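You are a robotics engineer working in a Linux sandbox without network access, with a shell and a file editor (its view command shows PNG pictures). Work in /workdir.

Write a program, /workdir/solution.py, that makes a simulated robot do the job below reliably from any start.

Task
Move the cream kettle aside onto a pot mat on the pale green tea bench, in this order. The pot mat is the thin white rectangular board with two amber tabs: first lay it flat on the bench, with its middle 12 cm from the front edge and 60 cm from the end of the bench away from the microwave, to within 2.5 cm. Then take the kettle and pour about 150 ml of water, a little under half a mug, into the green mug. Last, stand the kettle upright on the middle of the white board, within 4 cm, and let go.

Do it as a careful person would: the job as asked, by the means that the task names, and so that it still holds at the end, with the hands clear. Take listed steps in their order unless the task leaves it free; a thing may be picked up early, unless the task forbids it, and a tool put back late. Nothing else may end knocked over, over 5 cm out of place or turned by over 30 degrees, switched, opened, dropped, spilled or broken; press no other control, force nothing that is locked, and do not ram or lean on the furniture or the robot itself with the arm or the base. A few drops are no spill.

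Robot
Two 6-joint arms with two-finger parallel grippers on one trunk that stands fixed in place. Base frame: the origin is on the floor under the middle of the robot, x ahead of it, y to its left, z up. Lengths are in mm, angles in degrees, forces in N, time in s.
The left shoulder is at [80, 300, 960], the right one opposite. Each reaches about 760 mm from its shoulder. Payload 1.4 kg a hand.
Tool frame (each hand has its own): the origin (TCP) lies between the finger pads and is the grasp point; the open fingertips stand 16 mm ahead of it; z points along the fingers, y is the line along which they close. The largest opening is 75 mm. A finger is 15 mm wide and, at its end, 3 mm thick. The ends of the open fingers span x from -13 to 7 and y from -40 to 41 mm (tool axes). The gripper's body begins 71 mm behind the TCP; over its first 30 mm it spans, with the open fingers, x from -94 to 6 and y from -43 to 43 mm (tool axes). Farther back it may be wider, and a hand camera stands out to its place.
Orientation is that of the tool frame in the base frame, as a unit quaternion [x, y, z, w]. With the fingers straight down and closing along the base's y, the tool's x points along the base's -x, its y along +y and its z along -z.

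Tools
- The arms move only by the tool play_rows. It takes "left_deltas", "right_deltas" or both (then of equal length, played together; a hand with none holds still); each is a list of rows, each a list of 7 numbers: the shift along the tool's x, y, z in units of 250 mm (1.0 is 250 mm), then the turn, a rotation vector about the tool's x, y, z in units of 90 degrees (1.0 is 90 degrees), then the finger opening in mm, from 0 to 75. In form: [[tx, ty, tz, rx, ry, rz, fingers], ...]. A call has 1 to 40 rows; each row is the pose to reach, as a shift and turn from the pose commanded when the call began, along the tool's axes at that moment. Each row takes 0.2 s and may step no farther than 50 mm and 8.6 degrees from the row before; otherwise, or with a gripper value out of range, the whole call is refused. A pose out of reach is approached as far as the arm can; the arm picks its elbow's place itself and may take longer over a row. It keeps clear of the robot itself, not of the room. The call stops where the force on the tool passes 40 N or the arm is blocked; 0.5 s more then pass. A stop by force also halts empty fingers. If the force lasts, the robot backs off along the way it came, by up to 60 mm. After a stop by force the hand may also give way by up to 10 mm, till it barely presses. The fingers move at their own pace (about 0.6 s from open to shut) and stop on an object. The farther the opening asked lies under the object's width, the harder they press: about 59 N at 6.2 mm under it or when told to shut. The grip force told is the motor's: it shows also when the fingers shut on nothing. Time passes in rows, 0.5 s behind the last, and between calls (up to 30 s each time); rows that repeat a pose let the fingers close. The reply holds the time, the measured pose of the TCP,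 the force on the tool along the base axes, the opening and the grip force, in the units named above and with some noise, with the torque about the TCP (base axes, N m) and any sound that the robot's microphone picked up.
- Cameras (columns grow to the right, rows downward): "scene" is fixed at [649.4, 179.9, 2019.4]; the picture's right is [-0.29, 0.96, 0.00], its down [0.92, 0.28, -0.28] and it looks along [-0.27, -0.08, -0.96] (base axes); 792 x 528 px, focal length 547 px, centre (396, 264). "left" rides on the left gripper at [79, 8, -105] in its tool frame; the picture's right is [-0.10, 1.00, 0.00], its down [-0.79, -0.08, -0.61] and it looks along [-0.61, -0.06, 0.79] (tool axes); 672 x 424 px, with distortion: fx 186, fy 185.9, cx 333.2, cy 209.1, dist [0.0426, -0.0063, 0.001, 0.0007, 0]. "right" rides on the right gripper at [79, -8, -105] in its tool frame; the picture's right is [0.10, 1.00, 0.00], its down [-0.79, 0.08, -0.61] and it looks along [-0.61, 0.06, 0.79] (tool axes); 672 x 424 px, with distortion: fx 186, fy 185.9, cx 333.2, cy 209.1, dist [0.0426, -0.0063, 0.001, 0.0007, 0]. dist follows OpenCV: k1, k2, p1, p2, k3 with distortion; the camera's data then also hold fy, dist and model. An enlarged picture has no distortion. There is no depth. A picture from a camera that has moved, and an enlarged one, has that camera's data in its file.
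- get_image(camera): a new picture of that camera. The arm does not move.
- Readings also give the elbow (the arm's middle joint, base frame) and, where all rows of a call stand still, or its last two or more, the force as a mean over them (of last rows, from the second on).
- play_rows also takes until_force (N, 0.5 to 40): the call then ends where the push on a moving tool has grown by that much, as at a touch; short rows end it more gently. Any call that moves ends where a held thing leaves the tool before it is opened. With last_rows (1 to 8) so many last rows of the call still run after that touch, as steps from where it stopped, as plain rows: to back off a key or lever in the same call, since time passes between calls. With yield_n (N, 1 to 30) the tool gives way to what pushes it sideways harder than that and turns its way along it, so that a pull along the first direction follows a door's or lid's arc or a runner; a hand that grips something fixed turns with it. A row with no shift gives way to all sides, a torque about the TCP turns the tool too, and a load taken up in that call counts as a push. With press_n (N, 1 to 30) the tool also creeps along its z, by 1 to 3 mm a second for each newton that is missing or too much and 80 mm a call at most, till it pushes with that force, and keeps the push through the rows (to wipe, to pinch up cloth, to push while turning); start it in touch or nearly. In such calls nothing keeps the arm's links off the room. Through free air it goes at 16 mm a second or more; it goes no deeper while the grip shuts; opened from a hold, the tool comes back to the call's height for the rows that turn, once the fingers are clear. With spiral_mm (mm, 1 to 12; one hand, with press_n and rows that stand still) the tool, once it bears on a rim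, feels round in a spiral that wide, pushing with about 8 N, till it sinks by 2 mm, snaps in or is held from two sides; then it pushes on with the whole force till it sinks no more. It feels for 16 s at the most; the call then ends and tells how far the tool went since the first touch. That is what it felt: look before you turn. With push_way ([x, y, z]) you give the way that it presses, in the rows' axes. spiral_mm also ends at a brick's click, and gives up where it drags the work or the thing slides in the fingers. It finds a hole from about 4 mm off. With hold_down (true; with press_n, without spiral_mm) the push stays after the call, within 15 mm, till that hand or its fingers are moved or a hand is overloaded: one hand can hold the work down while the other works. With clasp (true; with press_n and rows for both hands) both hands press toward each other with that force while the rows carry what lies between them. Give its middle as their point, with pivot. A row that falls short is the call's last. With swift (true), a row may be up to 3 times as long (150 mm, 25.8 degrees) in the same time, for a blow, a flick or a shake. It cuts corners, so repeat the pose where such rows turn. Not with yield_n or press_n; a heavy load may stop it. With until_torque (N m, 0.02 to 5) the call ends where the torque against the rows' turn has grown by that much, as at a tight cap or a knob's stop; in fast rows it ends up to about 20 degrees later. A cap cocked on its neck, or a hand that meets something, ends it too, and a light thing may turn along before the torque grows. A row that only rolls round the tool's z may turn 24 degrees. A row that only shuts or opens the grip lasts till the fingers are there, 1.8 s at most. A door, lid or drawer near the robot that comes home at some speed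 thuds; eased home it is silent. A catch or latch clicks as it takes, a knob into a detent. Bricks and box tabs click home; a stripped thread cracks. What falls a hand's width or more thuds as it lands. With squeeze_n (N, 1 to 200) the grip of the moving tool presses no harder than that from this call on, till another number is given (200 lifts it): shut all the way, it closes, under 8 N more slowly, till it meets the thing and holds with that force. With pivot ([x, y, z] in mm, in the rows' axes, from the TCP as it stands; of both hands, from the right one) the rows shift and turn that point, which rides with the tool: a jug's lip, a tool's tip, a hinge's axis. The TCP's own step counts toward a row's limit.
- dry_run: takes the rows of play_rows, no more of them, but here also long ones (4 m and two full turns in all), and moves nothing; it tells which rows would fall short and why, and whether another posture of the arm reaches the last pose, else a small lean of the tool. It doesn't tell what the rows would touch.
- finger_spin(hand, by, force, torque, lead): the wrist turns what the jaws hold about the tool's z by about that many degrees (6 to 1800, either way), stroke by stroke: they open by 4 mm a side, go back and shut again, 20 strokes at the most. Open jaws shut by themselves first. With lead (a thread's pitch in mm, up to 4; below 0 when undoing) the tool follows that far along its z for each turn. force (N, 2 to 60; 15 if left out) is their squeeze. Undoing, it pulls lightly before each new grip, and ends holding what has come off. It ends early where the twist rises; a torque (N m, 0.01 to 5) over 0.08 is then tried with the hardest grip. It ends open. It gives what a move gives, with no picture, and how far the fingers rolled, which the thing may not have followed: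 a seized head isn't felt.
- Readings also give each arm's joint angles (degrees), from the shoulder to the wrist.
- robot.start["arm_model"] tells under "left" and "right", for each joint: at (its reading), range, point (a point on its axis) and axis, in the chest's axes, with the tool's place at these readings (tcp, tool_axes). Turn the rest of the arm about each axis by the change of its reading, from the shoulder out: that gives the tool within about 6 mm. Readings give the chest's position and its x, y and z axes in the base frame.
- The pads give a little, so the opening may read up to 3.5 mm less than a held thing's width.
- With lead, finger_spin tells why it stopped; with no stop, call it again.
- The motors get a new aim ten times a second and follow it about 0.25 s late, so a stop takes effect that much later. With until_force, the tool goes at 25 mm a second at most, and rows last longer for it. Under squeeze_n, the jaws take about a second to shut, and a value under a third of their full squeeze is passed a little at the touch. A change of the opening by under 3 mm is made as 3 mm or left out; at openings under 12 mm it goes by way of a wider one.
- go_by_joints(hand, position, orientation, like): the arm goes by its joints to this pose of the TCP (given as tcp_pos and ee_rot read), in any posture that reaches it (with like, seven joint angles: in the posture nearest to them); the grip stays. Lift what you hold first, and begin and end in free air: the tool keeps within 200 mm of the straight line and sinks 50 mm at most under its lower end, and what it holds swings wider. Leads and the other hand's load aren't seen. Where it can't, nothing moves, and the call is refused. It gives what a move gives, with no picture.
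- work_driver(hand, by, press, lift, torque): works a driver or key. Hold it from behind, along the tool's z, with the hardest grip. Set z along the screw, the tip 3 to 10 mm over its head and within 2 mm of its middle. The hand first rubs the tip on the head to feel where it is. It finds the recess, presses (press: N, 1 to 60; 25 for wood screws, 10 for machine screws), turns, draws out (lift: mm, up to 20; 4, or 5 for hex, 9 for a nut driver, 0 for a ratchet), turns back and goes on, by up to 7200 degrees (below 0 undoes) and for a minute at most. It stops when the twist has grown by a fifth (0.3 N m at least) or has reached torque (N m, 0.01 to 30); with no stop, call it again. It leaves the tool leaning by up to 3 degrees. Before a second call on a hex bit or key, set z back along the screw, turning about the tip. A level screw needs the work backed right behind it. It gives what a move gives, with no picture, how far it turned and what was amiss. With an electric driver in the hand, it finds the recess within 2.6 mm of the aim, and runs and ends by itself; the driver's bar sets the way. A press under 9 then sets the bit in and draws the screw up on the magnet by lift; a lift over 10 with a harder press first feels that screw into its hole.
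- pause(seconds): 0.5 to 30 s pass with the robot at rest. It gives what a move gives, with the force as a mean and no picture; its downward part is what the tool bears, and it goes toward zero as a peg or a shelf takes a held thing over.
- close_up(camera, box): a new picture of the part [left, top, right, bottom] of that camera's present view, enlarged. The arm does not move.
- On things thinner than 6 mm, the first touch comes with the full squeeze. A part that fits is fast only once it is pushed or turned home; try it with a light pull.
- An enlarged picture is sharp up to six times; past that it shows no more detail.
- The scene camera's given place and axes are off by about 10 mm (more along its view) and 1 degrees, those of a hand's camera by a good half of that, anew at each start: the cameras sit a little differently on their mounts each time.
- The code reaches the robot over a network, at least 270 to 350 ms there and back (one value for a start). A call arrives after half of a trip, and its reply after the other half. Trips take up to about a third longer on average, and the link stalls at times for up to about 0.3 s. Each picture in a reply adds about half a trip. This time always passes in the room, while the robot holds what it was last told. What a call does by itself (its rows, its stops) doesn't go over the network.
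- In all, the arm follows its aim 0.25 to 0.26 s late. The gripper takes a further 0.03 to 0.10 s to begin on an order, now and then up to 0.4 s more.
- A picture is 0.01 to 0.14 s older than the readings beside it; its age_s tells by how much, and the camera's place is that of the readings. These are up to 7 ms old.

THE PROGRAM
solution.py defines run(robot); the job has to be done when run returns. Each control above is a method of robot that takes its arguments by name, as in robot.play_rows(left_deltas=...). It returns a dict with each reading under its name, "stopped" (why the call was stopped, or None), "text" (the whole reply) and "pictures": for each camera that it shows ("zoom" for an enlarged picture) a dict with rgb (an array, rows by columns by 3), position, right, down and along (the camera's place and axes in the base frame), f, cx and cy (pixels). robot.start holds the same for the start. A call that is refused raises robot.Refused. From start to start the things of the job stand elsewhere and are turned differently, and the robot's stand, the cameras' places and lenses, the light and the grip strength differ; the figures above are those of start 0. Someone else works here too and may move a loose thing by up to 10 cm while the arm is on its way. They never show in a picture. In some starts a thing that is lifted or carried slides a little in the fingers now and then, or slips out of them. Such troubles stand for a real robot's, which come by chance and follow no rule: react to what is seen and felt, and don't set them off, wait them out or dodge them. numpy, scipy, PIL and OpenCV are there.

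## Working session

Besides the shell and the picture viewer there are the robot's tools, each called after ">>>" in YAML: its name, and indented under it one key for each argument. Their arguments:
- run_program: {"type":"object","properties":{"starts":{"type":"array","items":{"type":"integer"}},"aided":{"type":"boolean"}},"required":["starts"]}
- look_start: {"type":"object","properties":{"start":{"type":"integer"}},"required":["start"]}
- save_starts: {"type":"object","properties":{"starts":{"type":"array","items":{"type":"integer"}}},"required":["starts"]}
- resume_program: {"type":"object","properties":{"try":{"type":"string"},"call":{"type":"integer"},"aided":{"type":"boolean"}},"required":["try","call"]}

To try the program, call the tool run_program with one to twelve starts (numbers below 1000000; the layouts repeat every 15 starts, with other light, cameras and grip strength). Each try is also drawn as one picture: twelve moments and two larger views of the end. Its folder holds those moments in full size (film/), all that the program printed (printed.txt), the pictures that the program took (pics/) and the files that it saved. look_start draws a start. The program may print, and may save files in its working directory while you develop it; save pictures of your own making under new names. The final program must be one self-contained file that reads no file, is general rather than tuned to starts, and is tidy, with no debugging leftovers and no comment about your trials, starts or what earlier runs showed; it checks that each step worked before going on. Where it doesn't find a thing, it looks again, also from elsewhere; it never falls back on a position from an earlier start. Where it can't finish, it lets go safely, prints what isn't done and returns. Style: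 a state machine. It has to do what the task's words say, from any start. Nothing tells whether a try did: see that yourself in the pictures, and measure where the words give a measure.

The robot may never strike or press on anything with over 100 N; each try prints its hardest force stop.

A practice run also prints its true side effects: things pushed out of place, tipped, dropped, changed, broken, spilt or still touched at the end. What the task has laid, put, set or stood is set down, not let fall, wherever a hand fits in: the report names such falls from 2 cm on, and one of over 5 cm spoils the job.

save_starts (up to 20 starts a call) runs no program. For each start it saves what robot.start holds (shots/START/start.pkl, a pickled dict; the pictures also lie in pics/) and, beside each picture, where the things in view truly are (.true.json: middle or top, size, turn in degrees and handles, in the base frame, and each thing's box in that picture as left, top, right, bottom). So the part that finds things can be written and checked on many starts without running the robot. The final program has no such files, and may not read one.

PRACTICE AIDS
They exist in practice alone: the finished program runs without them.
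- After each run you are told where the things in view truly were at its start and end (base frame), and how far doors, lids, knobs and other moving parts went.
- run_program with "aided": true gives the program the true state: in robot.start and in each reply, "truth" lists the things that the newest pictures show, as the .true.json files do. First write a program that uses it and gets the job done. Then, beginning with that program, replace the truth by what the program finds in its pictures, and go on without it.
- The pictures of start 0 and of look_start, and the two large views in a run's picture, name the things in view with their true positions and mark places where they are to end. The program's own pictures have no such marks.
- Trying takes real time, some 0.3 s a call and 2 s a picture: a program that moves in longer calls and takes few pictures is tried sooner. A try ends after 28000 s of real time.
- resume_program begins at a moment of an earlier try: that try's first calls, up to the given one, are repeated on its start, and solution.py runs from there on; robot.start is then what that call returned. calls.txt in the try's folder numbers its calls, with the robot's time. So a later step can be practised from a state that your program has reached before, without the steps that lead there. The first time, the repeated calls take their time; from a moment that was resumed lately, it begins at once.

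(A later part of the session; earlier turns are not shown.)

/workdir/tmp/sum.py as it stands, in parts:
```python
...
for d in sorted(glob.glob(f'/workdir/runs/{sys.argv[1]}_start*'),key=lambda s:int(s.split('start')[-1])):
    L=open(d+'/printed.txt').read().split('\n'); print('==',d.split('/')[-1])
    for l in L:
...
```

```bash
cd /workdir; cat src/c_view.py src/d_things.py; cat build.py
```

```text
# Colour contrasts: weights on log red, green and blue that are higher inside an outline.
ANY = vec(0, 0, 0)
DARK = vec(-1, -1, -1) / 3
GREEN = vec(-0.5, 1, -0.5)
WHITE = -DARK - GREEN
AMBER = vec(0.7, 0, -0.7)
BLUE = vec(-0.8, -0.2, 1)


class Placed:
    """Something whose pose is guessed, to within the doubt (mm along and degrees about x, y, z)."""

    MIDDLE = np.zeros(3)
    LEAST_QUALITY = 0.47

    def __init__(self, pose, doubt):
        self.pose = self.guess = pose
        self.doubt = np.array(doubt, float)

    def local(self, points):
        return (points - self.pose[0]) @ self.pose[1]

    def world(self, points):
        return points @ self.pose[1].T + self.pose[0]

    def strayed(self):
        return np.r_[self.pose[0] - self.guess[0], rotvec(self.pose[1] @ self.guess[1].T)]

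    def shift(self, change):
        self.pose = self.pose[0] + change[:3], from_rotvec(change[3:]) @ self.pose[1]


class View(Placed):
    """A picture with its camera, and the solids that may hide things from it."""

    def __init__(self, picture, doubt, screens=()):
        axes = Rotation.from_matrix(np.c_[picture["right"], picture["down"], picture["along"]]).as_matrix()
        super().__init__((np.array(picture["position"], float), axes), np.repeat(doubt, 3))
        self.tone = np.log(picture["rgb"].astype(np.float32) + 15)
        self.size = np.array(self.tone.shape[1::-1])
        self.focal = vec(picture["f"], picture.get("fy", picture["f"]))
        self.centre = vec(picture["cx"], picture["cy"]) - 0.5
        self.lens = np.array(picture.get("dist", np.zeros(5)), float)
        self.screens, self.soft = list(screens), {}

    def project(self, points):
        p = self.local(points)
        depth = np.maximum(p[..., 2], 1e-3)
        x, y = np.clip(p[..., 0] / depth, -2.2, 2.2), np.clip(p[..., 1] / depth, -2.2, 2.2)
        k1, k2, p1, p2, _ = self.lens
        r2 = np.minimum(x * x + y * y, 5)
        radial = 1 + k1 * r2 + k2 * r2 * r2
        bent = [x * radial + 2 * p1 * x * y + p2 * (r2 + 2 * x * x), y * radial + 2 * p2 * x * y + p1 * (r2 + 2 * y * y)]
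        return np.where(p[..., 2:] > 20, np.stack(bent, -1) * self.focal + self.centre, -1e4)

    def inside(self, pixels, border=3):
        return np.all((pixels >= border) & (pixels < self.size - border), axis=-1)

    def slope(self, points):
        """Pixels moved for each mm that the points move along x, y and z."""
        return np.stack([self.project(points + axis) for axis in (X, Y, Z)], -1) - self.project(points)[..., None]

    def hidden(self, points, thing):
        """Which of the points lie behind a screen or behind the thing itself."""
        hidden = np.zeros(len(points), bool)
        for solid in self.screens + [thing] * isinstance(thing, (Kettle, Mug)):
            starts = solid.local(points)
            rays = solid.local(self.pose[0]) - starts
            length = np.linalg.norm(rays, axis=1, keepdims=True)
            nearest = ((solid.MIDDLE - starts) * rays).sum(axis=1, keepdims=True) / length
            shares = np.clip(nearest + np.arange(-140, 141, 5), 3, length - 20) / length
            hidden |= solid.holds(starts[:, None] + shares[..., None] * rays[:, None]).any(axis=1)
        return hidden

    def trace(self, thing):
        """The part of the thing's outline in sight: points, pixels, outward normals, pixels a mm, contrasts."""
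        points, along, outward, contrast = thing.outline(thing.local(self.pose[0]))
        places = thing.world(points)
        pixels, slope = self.project(places), self.slope(places) @ thing.pose[1]
        tangent = np.einsum("nij,nj->ni", slope, along)
        normals = tangent[:, ::-1] * [1, -1] / (np.linalg.norm(tangent, axis=1, keepdims=True) + 1e-9)
        normals *= np.sign(np.einsum("ni,nij,nj->n", normals, slope, outward))[:, None]
        scale = np.linalg.norm(np.einsum("ni,nij->nj", normals, slope), axis=1)
        seen = self.inside(pixels) & (np.linalg.norm(tangent, axis=1) > 0.25 * scale) & (scale > 0)
        seen[seen] = ~self.hidden(places[seen], thing)
        return points[seen], pixels[seen], normals[seen], scale[seen], contrast[seen]

    def marks(self, thing, reach):
        """Where the picture has an edge within that many mm of each point of the thing's outline."""
        points, pixels, normals, scale, contrast = self.trace(thing)
        if len(points) < 20:
            return None
        pitch = np.maximum(0.5, scale * reach / 16)[:, None]
        offsets = np.arange(-22, 23) * pitch
        across = pixels[:, None] + offsets[..., None] * normals[:, None]
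        aside = (normals[:, ::-1] * [1, -1] * np.maximum(1, 0.8 * scale)[:, None])[:, None]
        profile = np.mean([sample(self.tone, across + k * aside) for k in (-1.5, -0.5, 0.5, 1.5)], axis=0)
        rise = edge_height(-4.5 * ndimage.gaussian_filter1d(profile, 1.5, axis=1, order=1), contrast[:, None])
        width = np.maximum(2, scale * reach)[:, None]
        merit = np.sqrt(np.maximum(rise, 0)) * np.maximum(0, 1 - 0.5 * (offsets / width) ** 2)
        crest = np.c_[np.zeros((len(rise), 1), bool), (rise[:, 1:-1] >= rise[:, :-2]) & (rise[:, 1:-1] > rise[:, 2:])]
        best = np.argmax(merit[:, :-1] * crest, axis=1)
        rows = np.arange(len(best))
        before, top, after = (rise[rows, best + k] for k in (-1, 0, 1))
        summit = np.clip((before - after) / (2 * (before - 2 * top + after) - 1e-9), -0.5, 0.5)
        found = offsets[rows, best] + pitch[:, 0] * summit
        trust = np.where(best > 0, top ** 2 / (top ** 2 + 0.07 ** 2), 0)
        return Marks(self, thing, points, pixels + found[:, None] * normals, normals, np.maximum(0.5, 0.6 * scale), trust)

    def softened(self, sigma):
        if sigma not in self.soft:
            self.soft[sigma] = cv2.GaussianBlur(self.tone, (0, 0), sigma)
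        return self.soft[sigma]

    def likely_shifts(self, thing, shifts, blur):
        """For each shift of the thing, how well its outline lies on the picture's edges."""
        points, _, normals, scale, contrast = self.trace(thing)
        if len(points) < 20:
            return np.zeros(len(shifts))
        keep = slice(None, None, len(points) // 90 + 1)
        sigma = max(1.0, np.round(2 * blur * np.median(scale)) / 2)
        soft, reach = self.softened(sigma), sigma * normals[keep]
        pixels = self.project(thing.world(points[keep]) + shifts[:, None])
        across = sample(soft, pixels - reach) - sample(soft, pixels + reach)
        along = sample(soft, pixels - reach[:, ::-1] * [1, -1]) - sample(soft, pixels + reach[:, ::-1] * [1, -1])
        rise = edge_height(across, contrast[keep])
        merit = rise / (np.abs(rise) + 2 * np.abs(edge_height(along, contrast[keep])) + 0.08)
        return (merit * self.inside(pixels)).mean(axis=1) * len(points) / (len(points) + 20)


def sample(image, pixels):
    return cv2.remap(image, pixels.astype(np.float32), None, cv2.INTER_LINEAR, borderMode=cv2.BORDER_REPLICATE)


def edge_height(step, contrast):
    return np.where(contrast.any(axis=-1), (step * contrast).sum(axis=-1), np.linalg.norm(step, axis=-1) / 2)


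@dataclass
class Marks:
    """Edge points of a picture that belong to points of a thing."""

    view: View
    thing: Placed
    points: np.ndarray
    pixels: np.ndarray
    normals: np.ndarray
    noise: np.ndarray
    trust: np.ndarray

    def misses(self):
        return ((self.view.project(self.thing.world(self.points)) - self.pixels) * self.normals).sum(axis=1) / self.noise

    def agreement(self):
        return self.trust / (1 + (self.misses() / 2.5) ** 4)

    def quality(self):
        return self.agreement().sum() / (len(self.points) + 20)


def adjust(all_marks, movers, slack):
    """One least-squares step of the movers toward the marks. Misses far beyond the slack count little."""
    doubts = np.concatenate([mover.doubt for mover in movers])
    matrix = np.eye(len(doubts))
    pull = np.concatenate([mover.strayed() for mover in movers]) / (doubts + 1e-9) * (doubts > 0)
    for marks in all_marks:
        places, misses = marks.thing.world(marks.points), marks.misses()
        slope = np.einsum("ni,nij->nj", marks.normals, marks.view.slope(places)) / marks.noise[:, None]
        J = np.hstack([((mover is marks.thing) - (mover is marks.view))
                       * np.c_[slope, np.radians(np.cross(places - mover.pose[0], slope))] for mover in movers]) * doubts
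        weights = 0.3 * marks.trust / (1 + (misses / slack) ** 2) ** 2
        matrix += (J.T * weights) @ J
        pull += (J.T * weights) @ misses
    for mover, change in zip(movers, (-np.linalg.solve(matrix, pull) * doubts).reshape(-1, 6)):
        mover.shift(change)


def snap(view, thing, reaches=(12, 9, 6, 4, 3, 3)):
    """Draw the thing onto the picture's edges. Gives the last marks."""
    marks = None
    for reach in reaches:
        marks = view.marks(thing, reach)
        if marks is None:
            return None
        for _ in range(2):
            adjust([marks], [thing], slack=reach)
    return marks


def lattice(spread, step):
    """Offsets that fill the spread along x, y and z, at most a step apart."""
    counts = np.ceil(np.maximum(spread, 0) / step).astype(int)
    return np.stack(np.meshgrid(*[step * np.arange(-n, n + 1.0) for n in counts]), -1).reshape(-1, 3)


def find(view, thing, spread, turns=(0,), tips=(0,), pivot=0 * Z, step=6, tries=5):
    """Marks of a copy of the thing, or None. It is sought within that spread, turned about its z and tipped about its y."""
    swings = [turn(Y, tip) @ turn(Z, degrees) for degrees in turns for tip in tips]
    poses = [join(thing.pose, (pivot - swing @ pivot, swing)) for swing in swings]
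    thing, near, leads = copy(thing), lattice(np.minimum(spread, 40), step), []
    for cell in lattice(np.subtract(spread, 40), 80):
        for pose in poses:
            thing.pose = moved(pose, cell)
            merits = view.likely_shifts(thing, near, 0.7 * step)
            leads.append(np.c_[thing.pose[0] + near, np.tile(rotvec(pose[1] @ poses[0][1].T), (len(near), 1)), merits])
    leads, found = np.vstack(leads), []
    for _ in range(tries):
        lead = leads[leads[:, 6].argmax()].copy()
        leads[np.linalg.norm(leads[:, :6] - lead[:6], axis=1) < 2.2 * step, 6] = -1
        thing = copy(thing)
        thing.pose = thing.guess = lead[:3], from_rotvec(lead[3:6]) @ poses[0][1]
        found.append(snap(view, thing))
    best = max(filter(None, found), key=Marks.quality, default=None)
    return best if best and best.quality() > thing.LEAST_QUALITY else None


def fuse(sightings):
    """Move things and cameras till all the sightings, pairs of a thing and marks of it, agree. Gives new marks."""
    all_marks = [replace(marks, thing=thing, trust=marks.agreement()) for thing, marks in sightings if marks]
    movers = list({id(mover): mover for marks in all_marks for mover in (marks.thing, marks.view)}.values())
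    for slack in (1e3, 1e3, 1e3, 10):
        adjust(all_marks, movers, slack)
    all_marks = [marks.view.marks(marks.thing, 3) or marks for marks in all_marks]
    for slack in (3, 3):
        adjust(all_marks, movers, slack)
    return all_marks


def find_in_all(views, thing, spread, turns=(0,)):
    """Marks of the thing from each view that shows it. The first find narrows the search."""
    found = []
    for view in views:
        marks = find(view, thing, spread, turns)
        if marks:
            found.append(marks)
            thing, spread, turns = marks.thing, np.minimum(spread, 60), (0,) if len(turns) == 1 else (-5, 0, 5)
    return found


def level(thing, height):
    """The same thing standing level at that height, free to slide and turn."""
    return type(thing)(upright((*thing.pose[0][:2], height), yaw(thing.pose[1])), (60, 60, 0, 0, 0, 10))
def strokes(*parts):
    """Join parts of an outline: points, directions along and outward, and the contrast."""
    return [np.vstack([np.broadcast_to(part[i], np.shape(part[0])) for part in parts]) for i in range(4)]


def ring(radius, height, contrast, outward=(1, 0), count=40):
    """A level circle. Outward is given as its parts away from the axis and upward."""
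    angles = np.arange(count) * 2 * np.pi / count
    spokes = np.c_[np.cos(angles), np.sin(angles), np.zeros(count)]
    return radius * spokes + height * Z, np.cross(Z, spokes), outward[0] * spokes + outward[1] * Z, contrast


def only(part, keep):
    return [np.broadcast_to(values, part[0].shape)[keep] for values in part]


def line(start, end, outward, contrast, count):
    return np.linspace(start, end, 2 * count + 1)[1::2], (end - start) / norm(end - start), outward, contrast


def frame(middle, first, second, contrast, spacing):
    """A rectangle with these half sides."""
    return [line(middle + s * a - b, middle + s * a + b, s * a / norm(a), contrast, max(1, int(2 * norm(b) / spacing)))
            for a, b in ((first, second), (second, first)) for s in (-1, 1)]


def flanks(eye, profile, contrast, count):
    """The two sides of a turned body, given as heights and radii, as the eye sees them."""
    heights = np.linspace(profile[0][0], profile[0][-1], 2 * count + 1)[1::2]
    radii = np.interp(heights, *profile)
    taper = np.interp(heights + 0.5, *profile) - np.interp(heights - 0.5, *profile)
    cosine = (radii + taper * (eye[2] - heights)) / norm(eye[:2])
    parts = []
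    for side in (-1, 1):
        angles = np.arctan2(eye[1], eye[0]) + side * np.arccos(np.clip(cosine, -1, 1))
        spokes = np.c_[np.cos(angles), np.sin(angles), np.zeros(count)]
        part = radii[:, None] * spokes + heights[:, None] * Z, taper[:, None] * spokes + Z, spokes, contrast
        parts.append(only(part, np.abs(cosine) < 0.9))
    return parts


def within_turned(points, profile):
    return np.hypot(points[..., 0], points[..., 1]) < np.interp(points[..., 2], *profile, left=0, right=0) - 1.5


class Kettle(Placed):
    """Origin in the middle of its foot, y toward the spout."""

    HEIGHTS = vec(13, 100, 190)
    RADII = vec(79.3, 69.3, 58.9)
    FOOT = vec(78.2, 15.0, 77.8, 0.4)                  # radius and height of its upper and its lower edge
    LID = vec(58.2, 197.7, 58.5, 195.0)                # the same for the lid
    HANDLE = vec([-76, 34.5], [-110, 44.2], [-120.8, 52.7], [-127.2, 67.2],
                 [-121.6, 157.7], [-113.5, 172], [-98.4, 179.8], [-66, 177.2])
    TUBE = vec(10.8)
    GAUGE = vec(77.3, 33.7, 65.8, 143.8, 12.2, 168.2)  # radius and height of its ends, half its width, bearing
    SPOUT = vec(21.4, 55.0, 194.8, 6.1, 74.5, 193.5)
    SWITCH = vec(113.0, 22.0, 14.0, 11.0, 209.5)       # radius and height of its middle, half its sides, bearing
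    LIP = vec(0, 78, 194)
    GRIP = vec(0, -125, 101)
    HEAVY = vec(0, 0, 60)
    MIDDLE = vec(0, 0, 100)

    def outline(self, eye):
        lid, shoulder = ring(*self.LID[:2], DARK), ring(*self.LID[2:4], DARK, (1, -1))
        foot, sole = ring(*self.FOOT[:2], DARK, (-1, 1)), ring(*self.FOOT[2:], DARK, (1, -1))
        near, round_ = lid[0][:, :2] @ eye[:2] > 0, lid[0][:, 1] < 40
        from_above = eye[2] > self.LID[1] + 30
        parts = [*flanks(eye, (self.HEIGHTS, self.RADII), ANY, 18), only(foot, near), only(sole, near),
                 only(lid, round_ & ~near & from_above), only(shoulder, round_ & near)]
        front = heading(self.GAUGE[5])
        if eye @ front > max(90, 0.25 * norm(eye)):
            low, high = self.GAUGE[0] * front + self.GAUGE[1] * Z, self.GAUGE[2] * front + self.GAUGE[3] * Z
            parts += frame((low + high) / 2, (high - low) / 2, self.GAUGE[4] * np.cross(Z, front), DARK, 7)
        if from_above:
            parts += [line(self.SPOUT[:3] * [s, 1, 1], self.SPOUT[3:] * [s, 1, 1], s * X + Y, ANY, 4) for s in (-1, 1)]
            out = heading(self.SWITCH[4])
            middle = self.SWITCH[0] * out + self.SWITCH[1] * Z
            parts += frame(middle, self.SWITCH[2] * out, self.SWITCH[3] * np.cross(Z, out), DARK, 6)[1:]
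        path = np.c_[np.zeros(len(self.HANDLE)), self.HANDLE]
        for start, end, count in zip(path, path[1:], (5, 3, 3, 12, 2, 2, 4)):
            points, along, _, _ = line(start, end, X, DARK, count)
            sight = np.cross(np.cross(along, eye - points), along)
            distance = np.maximum(np.linalg.norm(sight, axis=1, keepdims=True), self.TUBE + 1)
            sight, sine = sight / distance, self.TUBE / distance
            aside = np.cross(along, sight) * np.sqrt(1 - sine ** 2)
            parts += [(points + self.TUBE * (s * aside + sine * sight), along, s * aside, DARK) for s in (-1, 1)]
        return strokes(*parts)

    def holds(self, points):
        return within_turned(points, ([0, *self.HEIGHTS, 198], [77, *self.RADII, 60]))


class Mug(Placed):
    """Origin in the middle of its foot."""

    HEIGHTS = vec(8, 50, 92)
    RADII = vec(37.3, 38.0, 39.0)
    LINING = vec(37.6, 95.0)                           # radius and height of the white lining's edge
    RIM = vec(39.0, 94.0)
    SOLE = vec(36.5, 1.9)
    MIDDLE = vec(0, 0, 50)
    BORE, FLOOR = 33.8, 5.5
    LEVELS = np.arange(1, 92, 0.5)
    LEAST_QUALITY = 0.33

    def outline(self, eye):
        rim, sole = ring(*self.RIM, 2 * GREEN, count=32), ring(*self.SOLE, 2 * GREEN, count=32)
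        facing = rim[0][:, :2] @ eye[:2] / self.RIM[0] - self.RIM[0]
        return strokes(ring(*self.LINING, -2 * GREEN, count=32), only(rim, facing < 0), only(sole, facing > 40),
                       *flanks(eye, (self.HEIGHTS, self.RADII), 2 * GREEN, 10))

    def holds(self, points):
        return within_turned(points, ([4, 92], [35, 37]))


class Mat(Placed):
    """Origin in the middle of its underside, y along its length."""

    HALF = vec(75.0, 100.0)
    TAB = vec(61.5, 10.0, 14.5)                        # where the tabs' middles are, and their half sides
    THICK = 4.0
    MIDDLE = vec(0, 0, 2)

    def outline(self, eye):
        top = self.THICK * Z
        tabs = [part for s in (-1, 1) for part in frame(top + s * self.TAB[0] * X, self.TAB[1] * X, self.TAB[2] * Y, AMBER, 5)]
        return strokes(*frame(top, self.HALF[0] * X, self.HALF[1] * Y, WHITE, 8), *tabs)


class Bench(Placed):
    """Origin at the corner of its top between the front edge and the end away from the microwave."""

    SLAB = vec(30.0)

    def outline(self, eye):
        below = -self.SLAB * Z * (eye[0] < 0)
        return strokes(line(below, below + 1000 * Y, -X, 3 * GREEN, 80), line(0 * X, 520 * X, -Y, 3 * GREEN, 60))


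class Gripper(Placed):
    """In the tool's frame. Its outline is that of the fingers in their own hand's camera."""

    INNER = vec([-6.3, 14], [-18.5, 0.4], [-44, -38.7])                          # x and z on a finger's inner face
    OUTER = vec([5.6, 2.6, 13], [6.1, 6.8, -12.4], [8.2, 21.3, -52.7], [9.3, 20.6, -66])     # y counted from that face
    MIDDLE = vec(-40, 0, -100)

    def __init__(self, pose, gap):
        super().__init__(pose, np.zeros(6))
        self.gap = float(gap)

    def outline(self, eye):
        parts = []
        for side in (-1, 1):
            inner = np.insert(self.INNER, 1, 0, axis=1)
            for path, outward in ((inner, -Y - X), (self.OUTER, Y)):
                path = (path + self.gap / 2 * Y) * [1, side, 1]
                parts += [line(a, b, outward * [1, side, 1], DARK, 7) for a, b in zip(path, path[1:])]
        return strokes(*parts)

    def holds(self, points):
        x, y, z = points[..., 0], np.abs(points[..., 1]), points[..., 2]
        root = (20 - z) / 88
        fingers = (root > 0) & (root < 1) & (np.abs(y - self.gap / 2 - 13 * root) < 5 + 13 * root)
        fingers &= (x < 10) & (x > -14 - 65 * root)
        body = (z <= -66) & (z > -115) & (y < 45) & (x < 6) & (x > -96)
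        wrist = (z <= -115) & (z > -240) & (np.hypot(x + 44, y) < 36)
        return fingers | body | wrist


def water_line(view, mug):
    """For each height in the mug, how much bluer its far wall is just below it than just above; NaN where out of sight."""
    eye = mug.local(view.pose[0])
    angles = np.arctan2(eye[1], eye[0]) + np.radians(np.linspace(120, 240, 41))
    wall = Mug.BORE * np.c_[np.cos(angles), np.sin(angles), 0 * angles] + Mug.LEVELS[:, None, None] * Z
    mouth = wall + (eye - wall) * (Mug.LINING[1] - wall[..., 2:]) / (eye[2] - wall[..., 2:])
    pixels = view.project(mug.world(wall))
    seen = (np.hypot(mouth[..., 0], mouth[..., 1]) < Mug.BORE + 0.5) & view.inside(pixels)
    seen[seen] = ~view.hidden(mug.world(wall[seen]), None)
    blue = np.where(seen, sample(view.softened(1.0), pixels) @ BLUE, np.nan)
    below = sum(np.roll(blue, k, axis=0) for k in (1, 2, 3, 4, 5, 6))
    steps = (below - np.roll(below, -7, axis=0)) / 6
    steps[:6] = steps[-6:] = np.nan
    return np.array([np.nanmedian(row) if np.isfinite(row).sum() >= 10 else np.nan for row in steps])
import glob,sys,re
src='\n\n\n'.join(open(f).read().strip('\n') for f in sorted(glob.glob('/workdir/src/*.py')))+'\n'
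if 'dbg' in sys.argv:
    states=sorted(set(re.findall(r'self\.(\w+)(?![\w(.\[])',' '.join(l for l in open('/workdir/src/f_job.py') if re.match(r'\s*(return|state =) ',l))))&set(re.findall(r'def (\w+)\(self\):',open('/workdir/src/f_job.py').read())))
    src+=f'\nSTATES={states}\n'+open('/workdir/dbg.py').read(); print(states)
open('/workdir/solution.py','w').write(src)
```

```bash
cd /workdir; grep -H "\[survey\]" runs/04[0-5]_*/printed.txt runs/051_*/printed.txt | sed 's/Mat@.*//; s/runs\///; s/\/printed.txt//' | head -120
```

```text
045_start3:3 7.2 [survey] mat true [ -14. -145.] yaw -90.0 est [  -9.9 -142.3] 
045_start3:14 47.2 [survey] mat true [-1. -4.] yaw -91.0 est [ 3.5 -0.5] 
045_start45:3 7.2 [survey] mat true [ -69. -246.] yaw -90.0 est [ -69.9 -255.9] 
045_start45:14 49.9 [survey] mat true [-1. -2.] yaw -91.0 est [4.2 0.8] 
045_start46:3 7.2 [survey] mat true [  -4. -135.] yaw -90.0 est [  -0.4 -131.4] 
045_start46:15 35.5 [survey] mat true [ 8. -5.] yaw -91.0 est [12.1 -7.7] 
045_start46:28 72.4 [survey] mat true [-4.  5.] yaw -91.0 est [-0.9  7.5] 
045_start47:3 7.3 [survey] mat true [ -33. -176.] yaw -90.0 est [ -29.2 -176.5] 
045_start47:13 34.3 [survey] mat true [ -6. -15.] yaw -91.0 est [ -1.8 -20.2] 
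045_start47:24 60.9 [survey] mat true [ -2. -12.] yaw -92.0 est [  2.3 -17.3] 
045_start47:37 100.1 [survey] mat true [ 5. -1.] yaw -94.0 est [ 8.8 -5.1] 
045_start49:3 7.2 [survey] mat true [ -61. -190.] yaw -90.0 est [ -55.7 -187.4] 
045_start49:16 51.4 [survey] mat true [4. 2.] yaw -90.0 est [8.9 6.6] 
045_start50:3 7.2 [survey] mat true [   5. -251.] yaw -90.0 est [   5.7 -250.2] 
045_start50:13 37.2 [survey] mat true [ 7. -7.] yaw -91.0 est [11.9 -7.5] 
045_start50:24 72.8 [survey] mat true [2. 2.] yaw -91.0 est [ 6.3 -0.2] 
045_start51:3 7.2 [survey] mat true [ -26. -171.] yaw -90.0 est [ -23.1 -173. ] 
045_start51:14 48.4 [survey] mat true [ 5. -2.] yaw -91.0 est [ 9.2 -7.4] 
045_start53:3 7.1 [survey] mat true [  59. -142.] yaw -90.0 est [  63.9 -142.2] 
045_start53:11 30.4 [survey] mat true [ 46. -75.] yaw -89.0 est [ 50.7 -76.2] 
045_start53:21 55.8 [survey] mat true [  7. -15.] yaw -90.0 est [ 10.8 -17.1] 
045_start53:32 91.4 [survey] mat true [ 0. -4.] yaw -90.0 est [ 4.7 -6.4] 
045_start54:3 7.2 [survey] mat true [ -62. -165.] yaw -90.0 est [ -59.7 -160.5] 
045_start54:15 49.2 [survey] mat true [-7.  7.] yaw -90.0 est [-2.5 -3.8] 
045_start56:3 7.2 [survey] mat true [ -31. -130.] yaw -90.0 est [ -25.6 -133.9] 
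045_start56:11 32.2 [survey] mat true [ -39. -181.] yaw -90.0 est [ -33.2 -183.7] 
045_start56:24 74.6 [survey] mat true [ 2. -4.] yaw -91.0 est [ 6.  -9.1] 
051_start57:3 7.2 [survey] mat true [-67. -80.] yaw -90.0 est [ -61.9 -101.3] 
051_start57:15 36.5 [survey] mat true [ 5. 31.] yaw -90.0 est [ 9.  25.9] 
051_start57:26 72.6 [survey] mat true [1. 9.] yaw -89.0 est [ 4.4 11.1] 
051_start58:3 7.3 [survey] mat true [  22. -187.] yaw -90.0 est [  25.9 -183.5] 
051_start58:14 50.1 [survey] mat true [-1. -3.] yaw -92.0 est [3.7 2. ] 
051_start59:3 7.2 [survey] mat true [ -55. -211.] yaw -90.0 est [ -48.6 -211.5] 
051_start59:14 51.7 [survey] mat true [-14.   9.] yaw -91.0 est [-10.   4.] 
051_start63:3 7.2 [survey] mat true [ -14. -145.] yaw -90.0 est [ -10.3 -140.1] 
051_start63:14 50.5 [survey] mat true [-2. -8.] yaw -91.0 est [ 2.6 -4.8] 
051_start67:3 7.2 [survey] mat true [ -64. -179.] yaw -90.0 est [ -65.1 -186.8] 
051_start67:14 47.8 [survey] mat true [-4. 17.] yaw -91.0 est [ 0.  11.3] 
051_start70:3 7.4 [survey] mat true [  50. -163.] yaw -90.0 est [  54.4 -160.7] 
051_start70:13 35.8 [survey] mat true [ 6. -7.] yaw -92.0 est [10.6 -7. ] 
051_start70:25 75.7 [survey] mat true [-1. -3.] yaw -92.0 est [ 3.3 -5.1] 
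```

```bash
cd /workdir; ls shots | head -30; python3 - <<'E'
import json,glob
f=sorted(glob.glob('shots/0/pics/*scene*.true.json'))[0]
d=json.load(open(f))
for t in (d if isinstance(d,list) else d.get('things',d)):
    print(t)
E
ls runs/051_start59/pics | head; cat runs/051_start59/pics/*013*right*.json | head -40; cat dbg.py | head -80
```

```text
0
1
10
11
12
13
14
15
16
17
18
19
2
3
4
5
6
7
8
9
{'name': 'place mat blank', 'centre': [381.0, -196.0, 902.0], 'size': [200.0, 150.0, 4.0], 'yaw': -90.0, 'tilt': 0, 'foot_top_z': [900.0, 904.0], 'box': [211, 203, 322, 293]}
{'name': 'tea bench', 'top': [608.0, 200.0, 900.0], 'size': [1460.0, 520.0], 'yaw': -90.0}
{'name': 'kettle', 'centre': [688.0, 187.0, 1014.0], 'size': [219.0, 156.0, 196.0], 'yaw': -90.0, 'tilt': 0, 'foot_top_z': [916.0, 1112.0], 'handles': [[688.0, 93.0, 1029.0]], 'box': [334, 408, 460, 497]}
{'name': 'mug', 'centre': [435.0, 381.0, 947.0], 'size': [116.0, 78.0, 95.0], 'yaw': 84.0, 'tilt': 0, 'foot_top_z': [900.0, 995.0], 'handles': [[440.0, 434.0, 955.0]], 'box': [493, 321, 555, 367]}
{'name': 'teaspoon', 'centre': [343.0, -420.0, 907.0], 'size': [140.0, 29.0, 14.0], 'yaw': -90.0, 'tilt': 0, 'foot_top_z': [900.0, 914.0], 'handles': [[343.0, -401.0, 907.0]], 'box': [148, 189, 208, 213]}
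{'name': 'kitchen scale tare button', 'centre': [415.0, -455.0, 919.0], 'handles': [[415.0, -455.0, 921.0]], 'moves': 'slides', 'axis': [0.0, 0.0, -1.0], 'now': -0.0, 'shut_open': [0.0, 2.0], 'box': [143, 220, 152, 228]}
{'name': 'microwave timer dial', 'centre': [438.0, 517.0, 997.0], 'handles': [[438.0, 517.0, 997.0]], 'moves': 'turns', 'axis': [1.0, 0.0, 0.0], 'pivot': [452.0, 517.0, 997.0], 'now': 0.0, 'shut_open': [0.0, 300.0]}
{'name': 'microwave power dial', 'centre': [438.0, 517.0, 1094.0], 'handles': [[438.0, 517.0, 1094.0]], 'moves': 'turns', 'axis': [1.0, 0.0, 0.0], 'pivot': [452.0, 517.0, 1094.0], 'now': 180.0, 'shut_open': [0.0, 180.0], 'box': [611, 351, 635, 365]}
{'name': 'kitchen scale', 'centre': [501.0, -400.0, 909.0], 'size': [170.0, 220.0, 18.0], 'yaw': -90.0, 'tilt': 0, 'foot_top_z': [900.0, 918.0], 'box': [98, 213, 210, 327]}
{'name': 'kettle switch', 'centre': [591.0, 163.0, 938.0], 'handles': [[587.0, 160.0, 942.0]], 'moves': 'turns', 'axis': [0.5, -0.87, 0.0], 'pivot': [625.0, 182.0, 938.0], 'now': 0.0, 'shut_open': [0.0, 14.0], 'box': [387, 384, 403, 410]}
{'name': 'tea bench first drawer', 'centre': [511.0, 530.0, 797.0], 'handles': [[316.0, 530.0, 815.0]], 'moves': 'slides', 'axis': [-1.0, 0.0, 0.0], 'now': 0.0, 'shut_open': [0.0, 320.0]}
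{'name': 'kettle lid', 'centre': [689.0, 215.0, 1115.0], 'handles': [[688.0, 231.0, 1138.0]], 'moves': 'turns', 'axis': [1.0, 0.0, 0.0], 'pivot': [688.0, 156.0, 1115.0], 'now': -0.0, 'shut_open': [0.0, 82.0], 'box': [369, 417, 444, 496]}
{'name': 'kettle base', 'centre': [688.0, 218.0, 911.0], 'size': [179.0, 179.0, 23.0], 'yaw': -90.0, 'tilt': 0, 'foot_top_z': [900.0, 923.0], 'box': [360, 402, 455, 502]}
{'name': 'toaster browning dial', 'centre': [513.0, -130.0, 938.0], 'handles': [[512.0, -130.0, 938.0]], 'moves': 'turns', 'axis': [1.0, 0.0, 0.0], 'pivot': [518.0, -130.0, 938.0], 'now': 100.0, 'shut_open': [0.0, 250.0]}
{'name': 'toaster cancel button', 'centre': [516.0, -70.0, 938.0], 'handles': [[514.0, -70.0, 938.0]], 'moves': 'slides', 'axis': [1.0, 0.0, 0.0], 'now': -0.0, 'shut_open': [0.0, 2.0]}
000_left.json
000_left.png
000_right.json
000_right.png
000_scene.json
000_scene.png
003_scene.json
003_scene.png
004_right.json
004_right.png
# development wrapper: logs each state with the truth beside it
import sys; sys.path.insert(0,'/workdir')
from dev import things,true_mug,true_k,extra,quiet_end
import pickle,time,traceback
np.set_printoptions(precision=1,suppress=True,linewidth=220)
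LOG=[]; FINDS=[]
class Spy:
    def __init__(s,r): s.r=r; s.start=r.start; s.Refused=r.Refused; s.truth=r.start.get('truth',[]); s.t=0; s.n=0; s.seen=set()
    def __getattr__(s,name):
        def call(**k):
            r=getattr(s.r,name)(**k); s.n+=1
            if r.get('truth'): s.truth=r['truth']
            s.t=r.get('time_s',s.t)
            e=[l for l in (extra(r) or []) if name=='play_rows' and not l.startswith('stops so far')]
            if e: print('   >>',s.n,s.t,e)
            return r
        return call
_find=find
def find(view,thing,*a,**k):
    q=type(thing).LEAST_QUALITY; thing.LEAST_QUALITY=-1; t=time.process_time()
    m=_find(view,thing,*a,**k); del thing.LEAST_QUALITY
    if m: del m.thing.LEAST_QUALITY
    ok=m is not None and m.quality()>q
    FINDS.append(f"{type(thing).__name__}@{getattr(view,'tag','')}:"+(f"{m.quality():.2f}/{len(m.points)}" if m else '--')+('' if ok else '!'))
    return m if ok else None
_view=Eyes.view
def view(self,camera,picture):
    v=_view(self,camera,picture); v.tag=f"{camera[0]}{getattr(self.robot,'n',0)}"; return v
Eyes.view=view
_wl=water_line
def water_line(v,m):
    w=_wl(v,m); ok=np.isfinite(w)
    FINDS.append(f"W {Mug.LEVELS[np.nanargmax(w)]}:{np.nanmax(w):.3f} seen {Mug.LEVELS[ok].min()}" if ok.any() else 'W blind'); return w
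def facts(j,name):
    T=things({'truth':j.robot.truth}); o=[]
    try:
        if name in('survey','slide_mat','check') and 'place mat blank' in T:
            m=T['place mat blank']; by=T['tea bench']['top'][1]
            o.append(f"mat true {(np.array(m['centre'])-[450,by-150,902])[:2]} yaw {m['yaw']}")
        if name=='survey': o.append(f"est {(j.mat.pose[0]-j.goal)[:2]}")
        if name=='check' and T: K,Rk=true_k({'truth':j.robot.truth}); o.append(f"kettle-mat {K-m['centre']} tilt {tilt(Rk):.1f}")
        if name in('find_mug','aim') and 'mug' in T: o.append(f"mug err {(j.mug-true_mug(T))[:2]}")
        if name in('find_kettle','approach','grip') and T:
            K,Rk=true_k({'truth':j.robot.truth}); o.append(f"K {K} est-true {j.kettle[0]-K} {rotvec(j.kettle[1]@Rk.T)} tcp-in-K {Rk.T@(j.left.pose()[0]-K)} gap {j.left.read('finger_gap')}")
        if j.load and name!='grip' and T:
            K,Rk=true_k({'truth':j.robot.truth}); P=j.load.pose()
            if name in('aim','pour','lift','line_up'):
                lip=lambda k,m: turn(Z,-j.bearing)@(k[0]+k[1]@Kettle.LIP-m)
                o.append(f"lip true {lip((K,Rk),true_mug(T))} est {lip(P,j.mug+95*Z)} tilt {tilt(Rk):.1f} rot err {Rk.T@rotvec(P[1]@Rk.T)}")
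            elif name!='gauge': o.append(f"K {K} tilt {tilt(Rk):.1f} est-true {P[0]-K} {rotvec(P[1]@Rk.T)}")
    except KeyError as e: o.append(f'no {e}')
    if j.load and name in('grip','lift','hover','bring_back') and T: o.append(seat(j))
    if j.load and name not in('aim','gauge'): o.append(f"trk {j.left.pose()[0]-j.left.aim[0]} lead {norm(j.left.pose()[0]-j.left.command[0]):.0f} gap {j.left.read('finger_gap')}")
    if name=='line_up': o.append(f'bearing {j.bearing} view {j.viewpoint}')
    if name=='gauge': o.append(f'level {j.level}')
    if name=='pour': o.append(f'peak {j.peak:.1f}')
    return ' '.join(o)
SNAPS={}
ARM_KEYS='command aim q drag trim opening weight load_at'.split()
def save_state(j,name):
    import copy as cp
    SNAPS[j.robot.n]=cp.deepcopy(dict(name=name,arms=[{k:getattr(a,k) for k in ARM_KEYS} for a in (j.left,j.right)],mounts=j.eyes.mounts,mat=j.mat and j.mat.pose,
        load=j.load and {k:v for k,v in vars(j.load).items() if k!='arm'},job={k:v for k,v in vars(j).items() if k not in('robot','left','right','eyes','mat','load')}))
    pickle.dump(SNAPS,open('states.pkl','wb'))
def restore(robot,run,call):
    s=pickle.load(open(f'/workdir/runs/{run}/states.pkl','rb'))[call]
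    def init(self,robot,arms): self.robot,self.arms,self.mounts,self.frames=robot,arms,s['mounts'],{}
    Eyes.__init__=init; j=Job(Spy(robot)); vars(j).update(s['job'])
    for a,d in zip((j.left,j.right),s['arms']): vars(a).update(d)
    if s['mat']: j.mat=Mat(s['mat'],(60,60,0,0,0,10))
    if s['load']: j.load=Load.__new__(Load); vars(j.load).update(s['load'],arm=j.left)
    j.visits[s['name']]-=1; j.eyes.look('scene'); j.eyes.look('right')
    return j,s['name']
def seat(j):
    K,Rk=true_k({'truth':j.robot.truth}); p,R=j.left.pose(); return f"seat {Rk.T@(p-K)} {rotvec(Rk.T@R@HOLD_AXES.T)} grip {j.left.read('grip_force')}"
def wrap(name):
    f=getattr(Job,name)
    def g(self):
        save_state(self,name)
        try: return f(self)cat: 'runs/051_start59/pics/*013*right*.json': No such file or directory
```

View /workdir/start0/pics/000_scene.png

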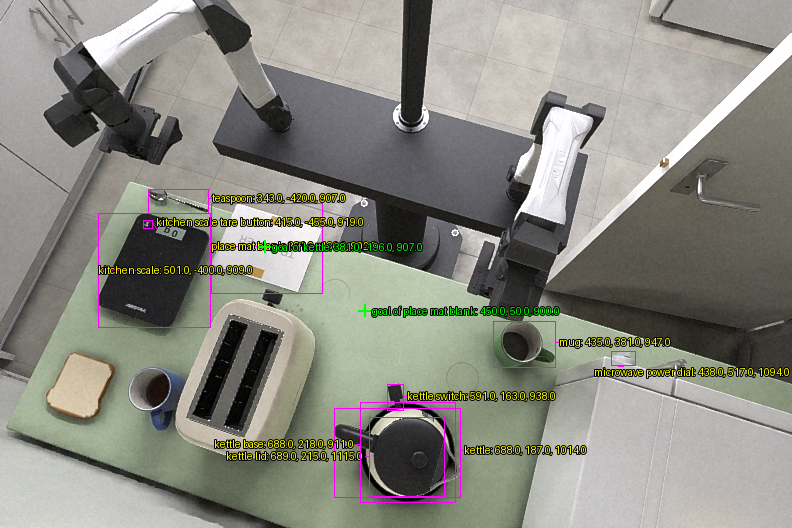

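```bash
cd /workdir; ls start0 start0/pics runs/051_start59/pics | head -40; cat start0/pics/000_scene.json | head -60
```

```text
runs/051_start59/pics:
000_left.json
000_left.png
000_right.json
000_right.png
000_scene.json
000_scene.png
003_scene.json
003_scene.png
004_right.json
004_right.png
008_scene.json
008_scene.png
016_scene.json
016_scene.png
017_right.json
017_right.png
020_scene.json
020_scene.png
021_scene.json
021_scene.png
024_left.json
024_left.png
026_left.json
026_left.png
029_left.json
029_left.png
036_left.json
036_left.png
040_right.json
040_right.png
043_right.json
043_right.png
044_zoom.json
044_zoom.png
045_zoom.json
045_zoom.png
047_zoom.json
047_zoom.png
048_zoom.json
{"position": [649.4, 179.9, 2019.4], "right": [-0.2899, 0.9571, 0.0], "down": [0.9186, 0.2782, -0.2807], "along": [-0.2686, -0.0814, -0.9598], "f": 547.2, "cx": 396.0, "cy": 264.0, "age_s": 0.049}
```

```bash
cd /workdir; python3 build.py; python3 -m pyflakes solution.py 2>&1 | head; python3 -c "import solution; print('ok')"; grep -n -i -E "truth|pickle|open\(|dbg|debug|start [0-9]|trial" solution.py; wc solution.py; md5sum solution.py; cp solution.py tmp/solution_052.py
```

```text
python3.13: No module named pyflakes
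ok
 1247  7260 58504 solution.py
d3a676d7944a257b491c57a056017b7c  solution.py
```

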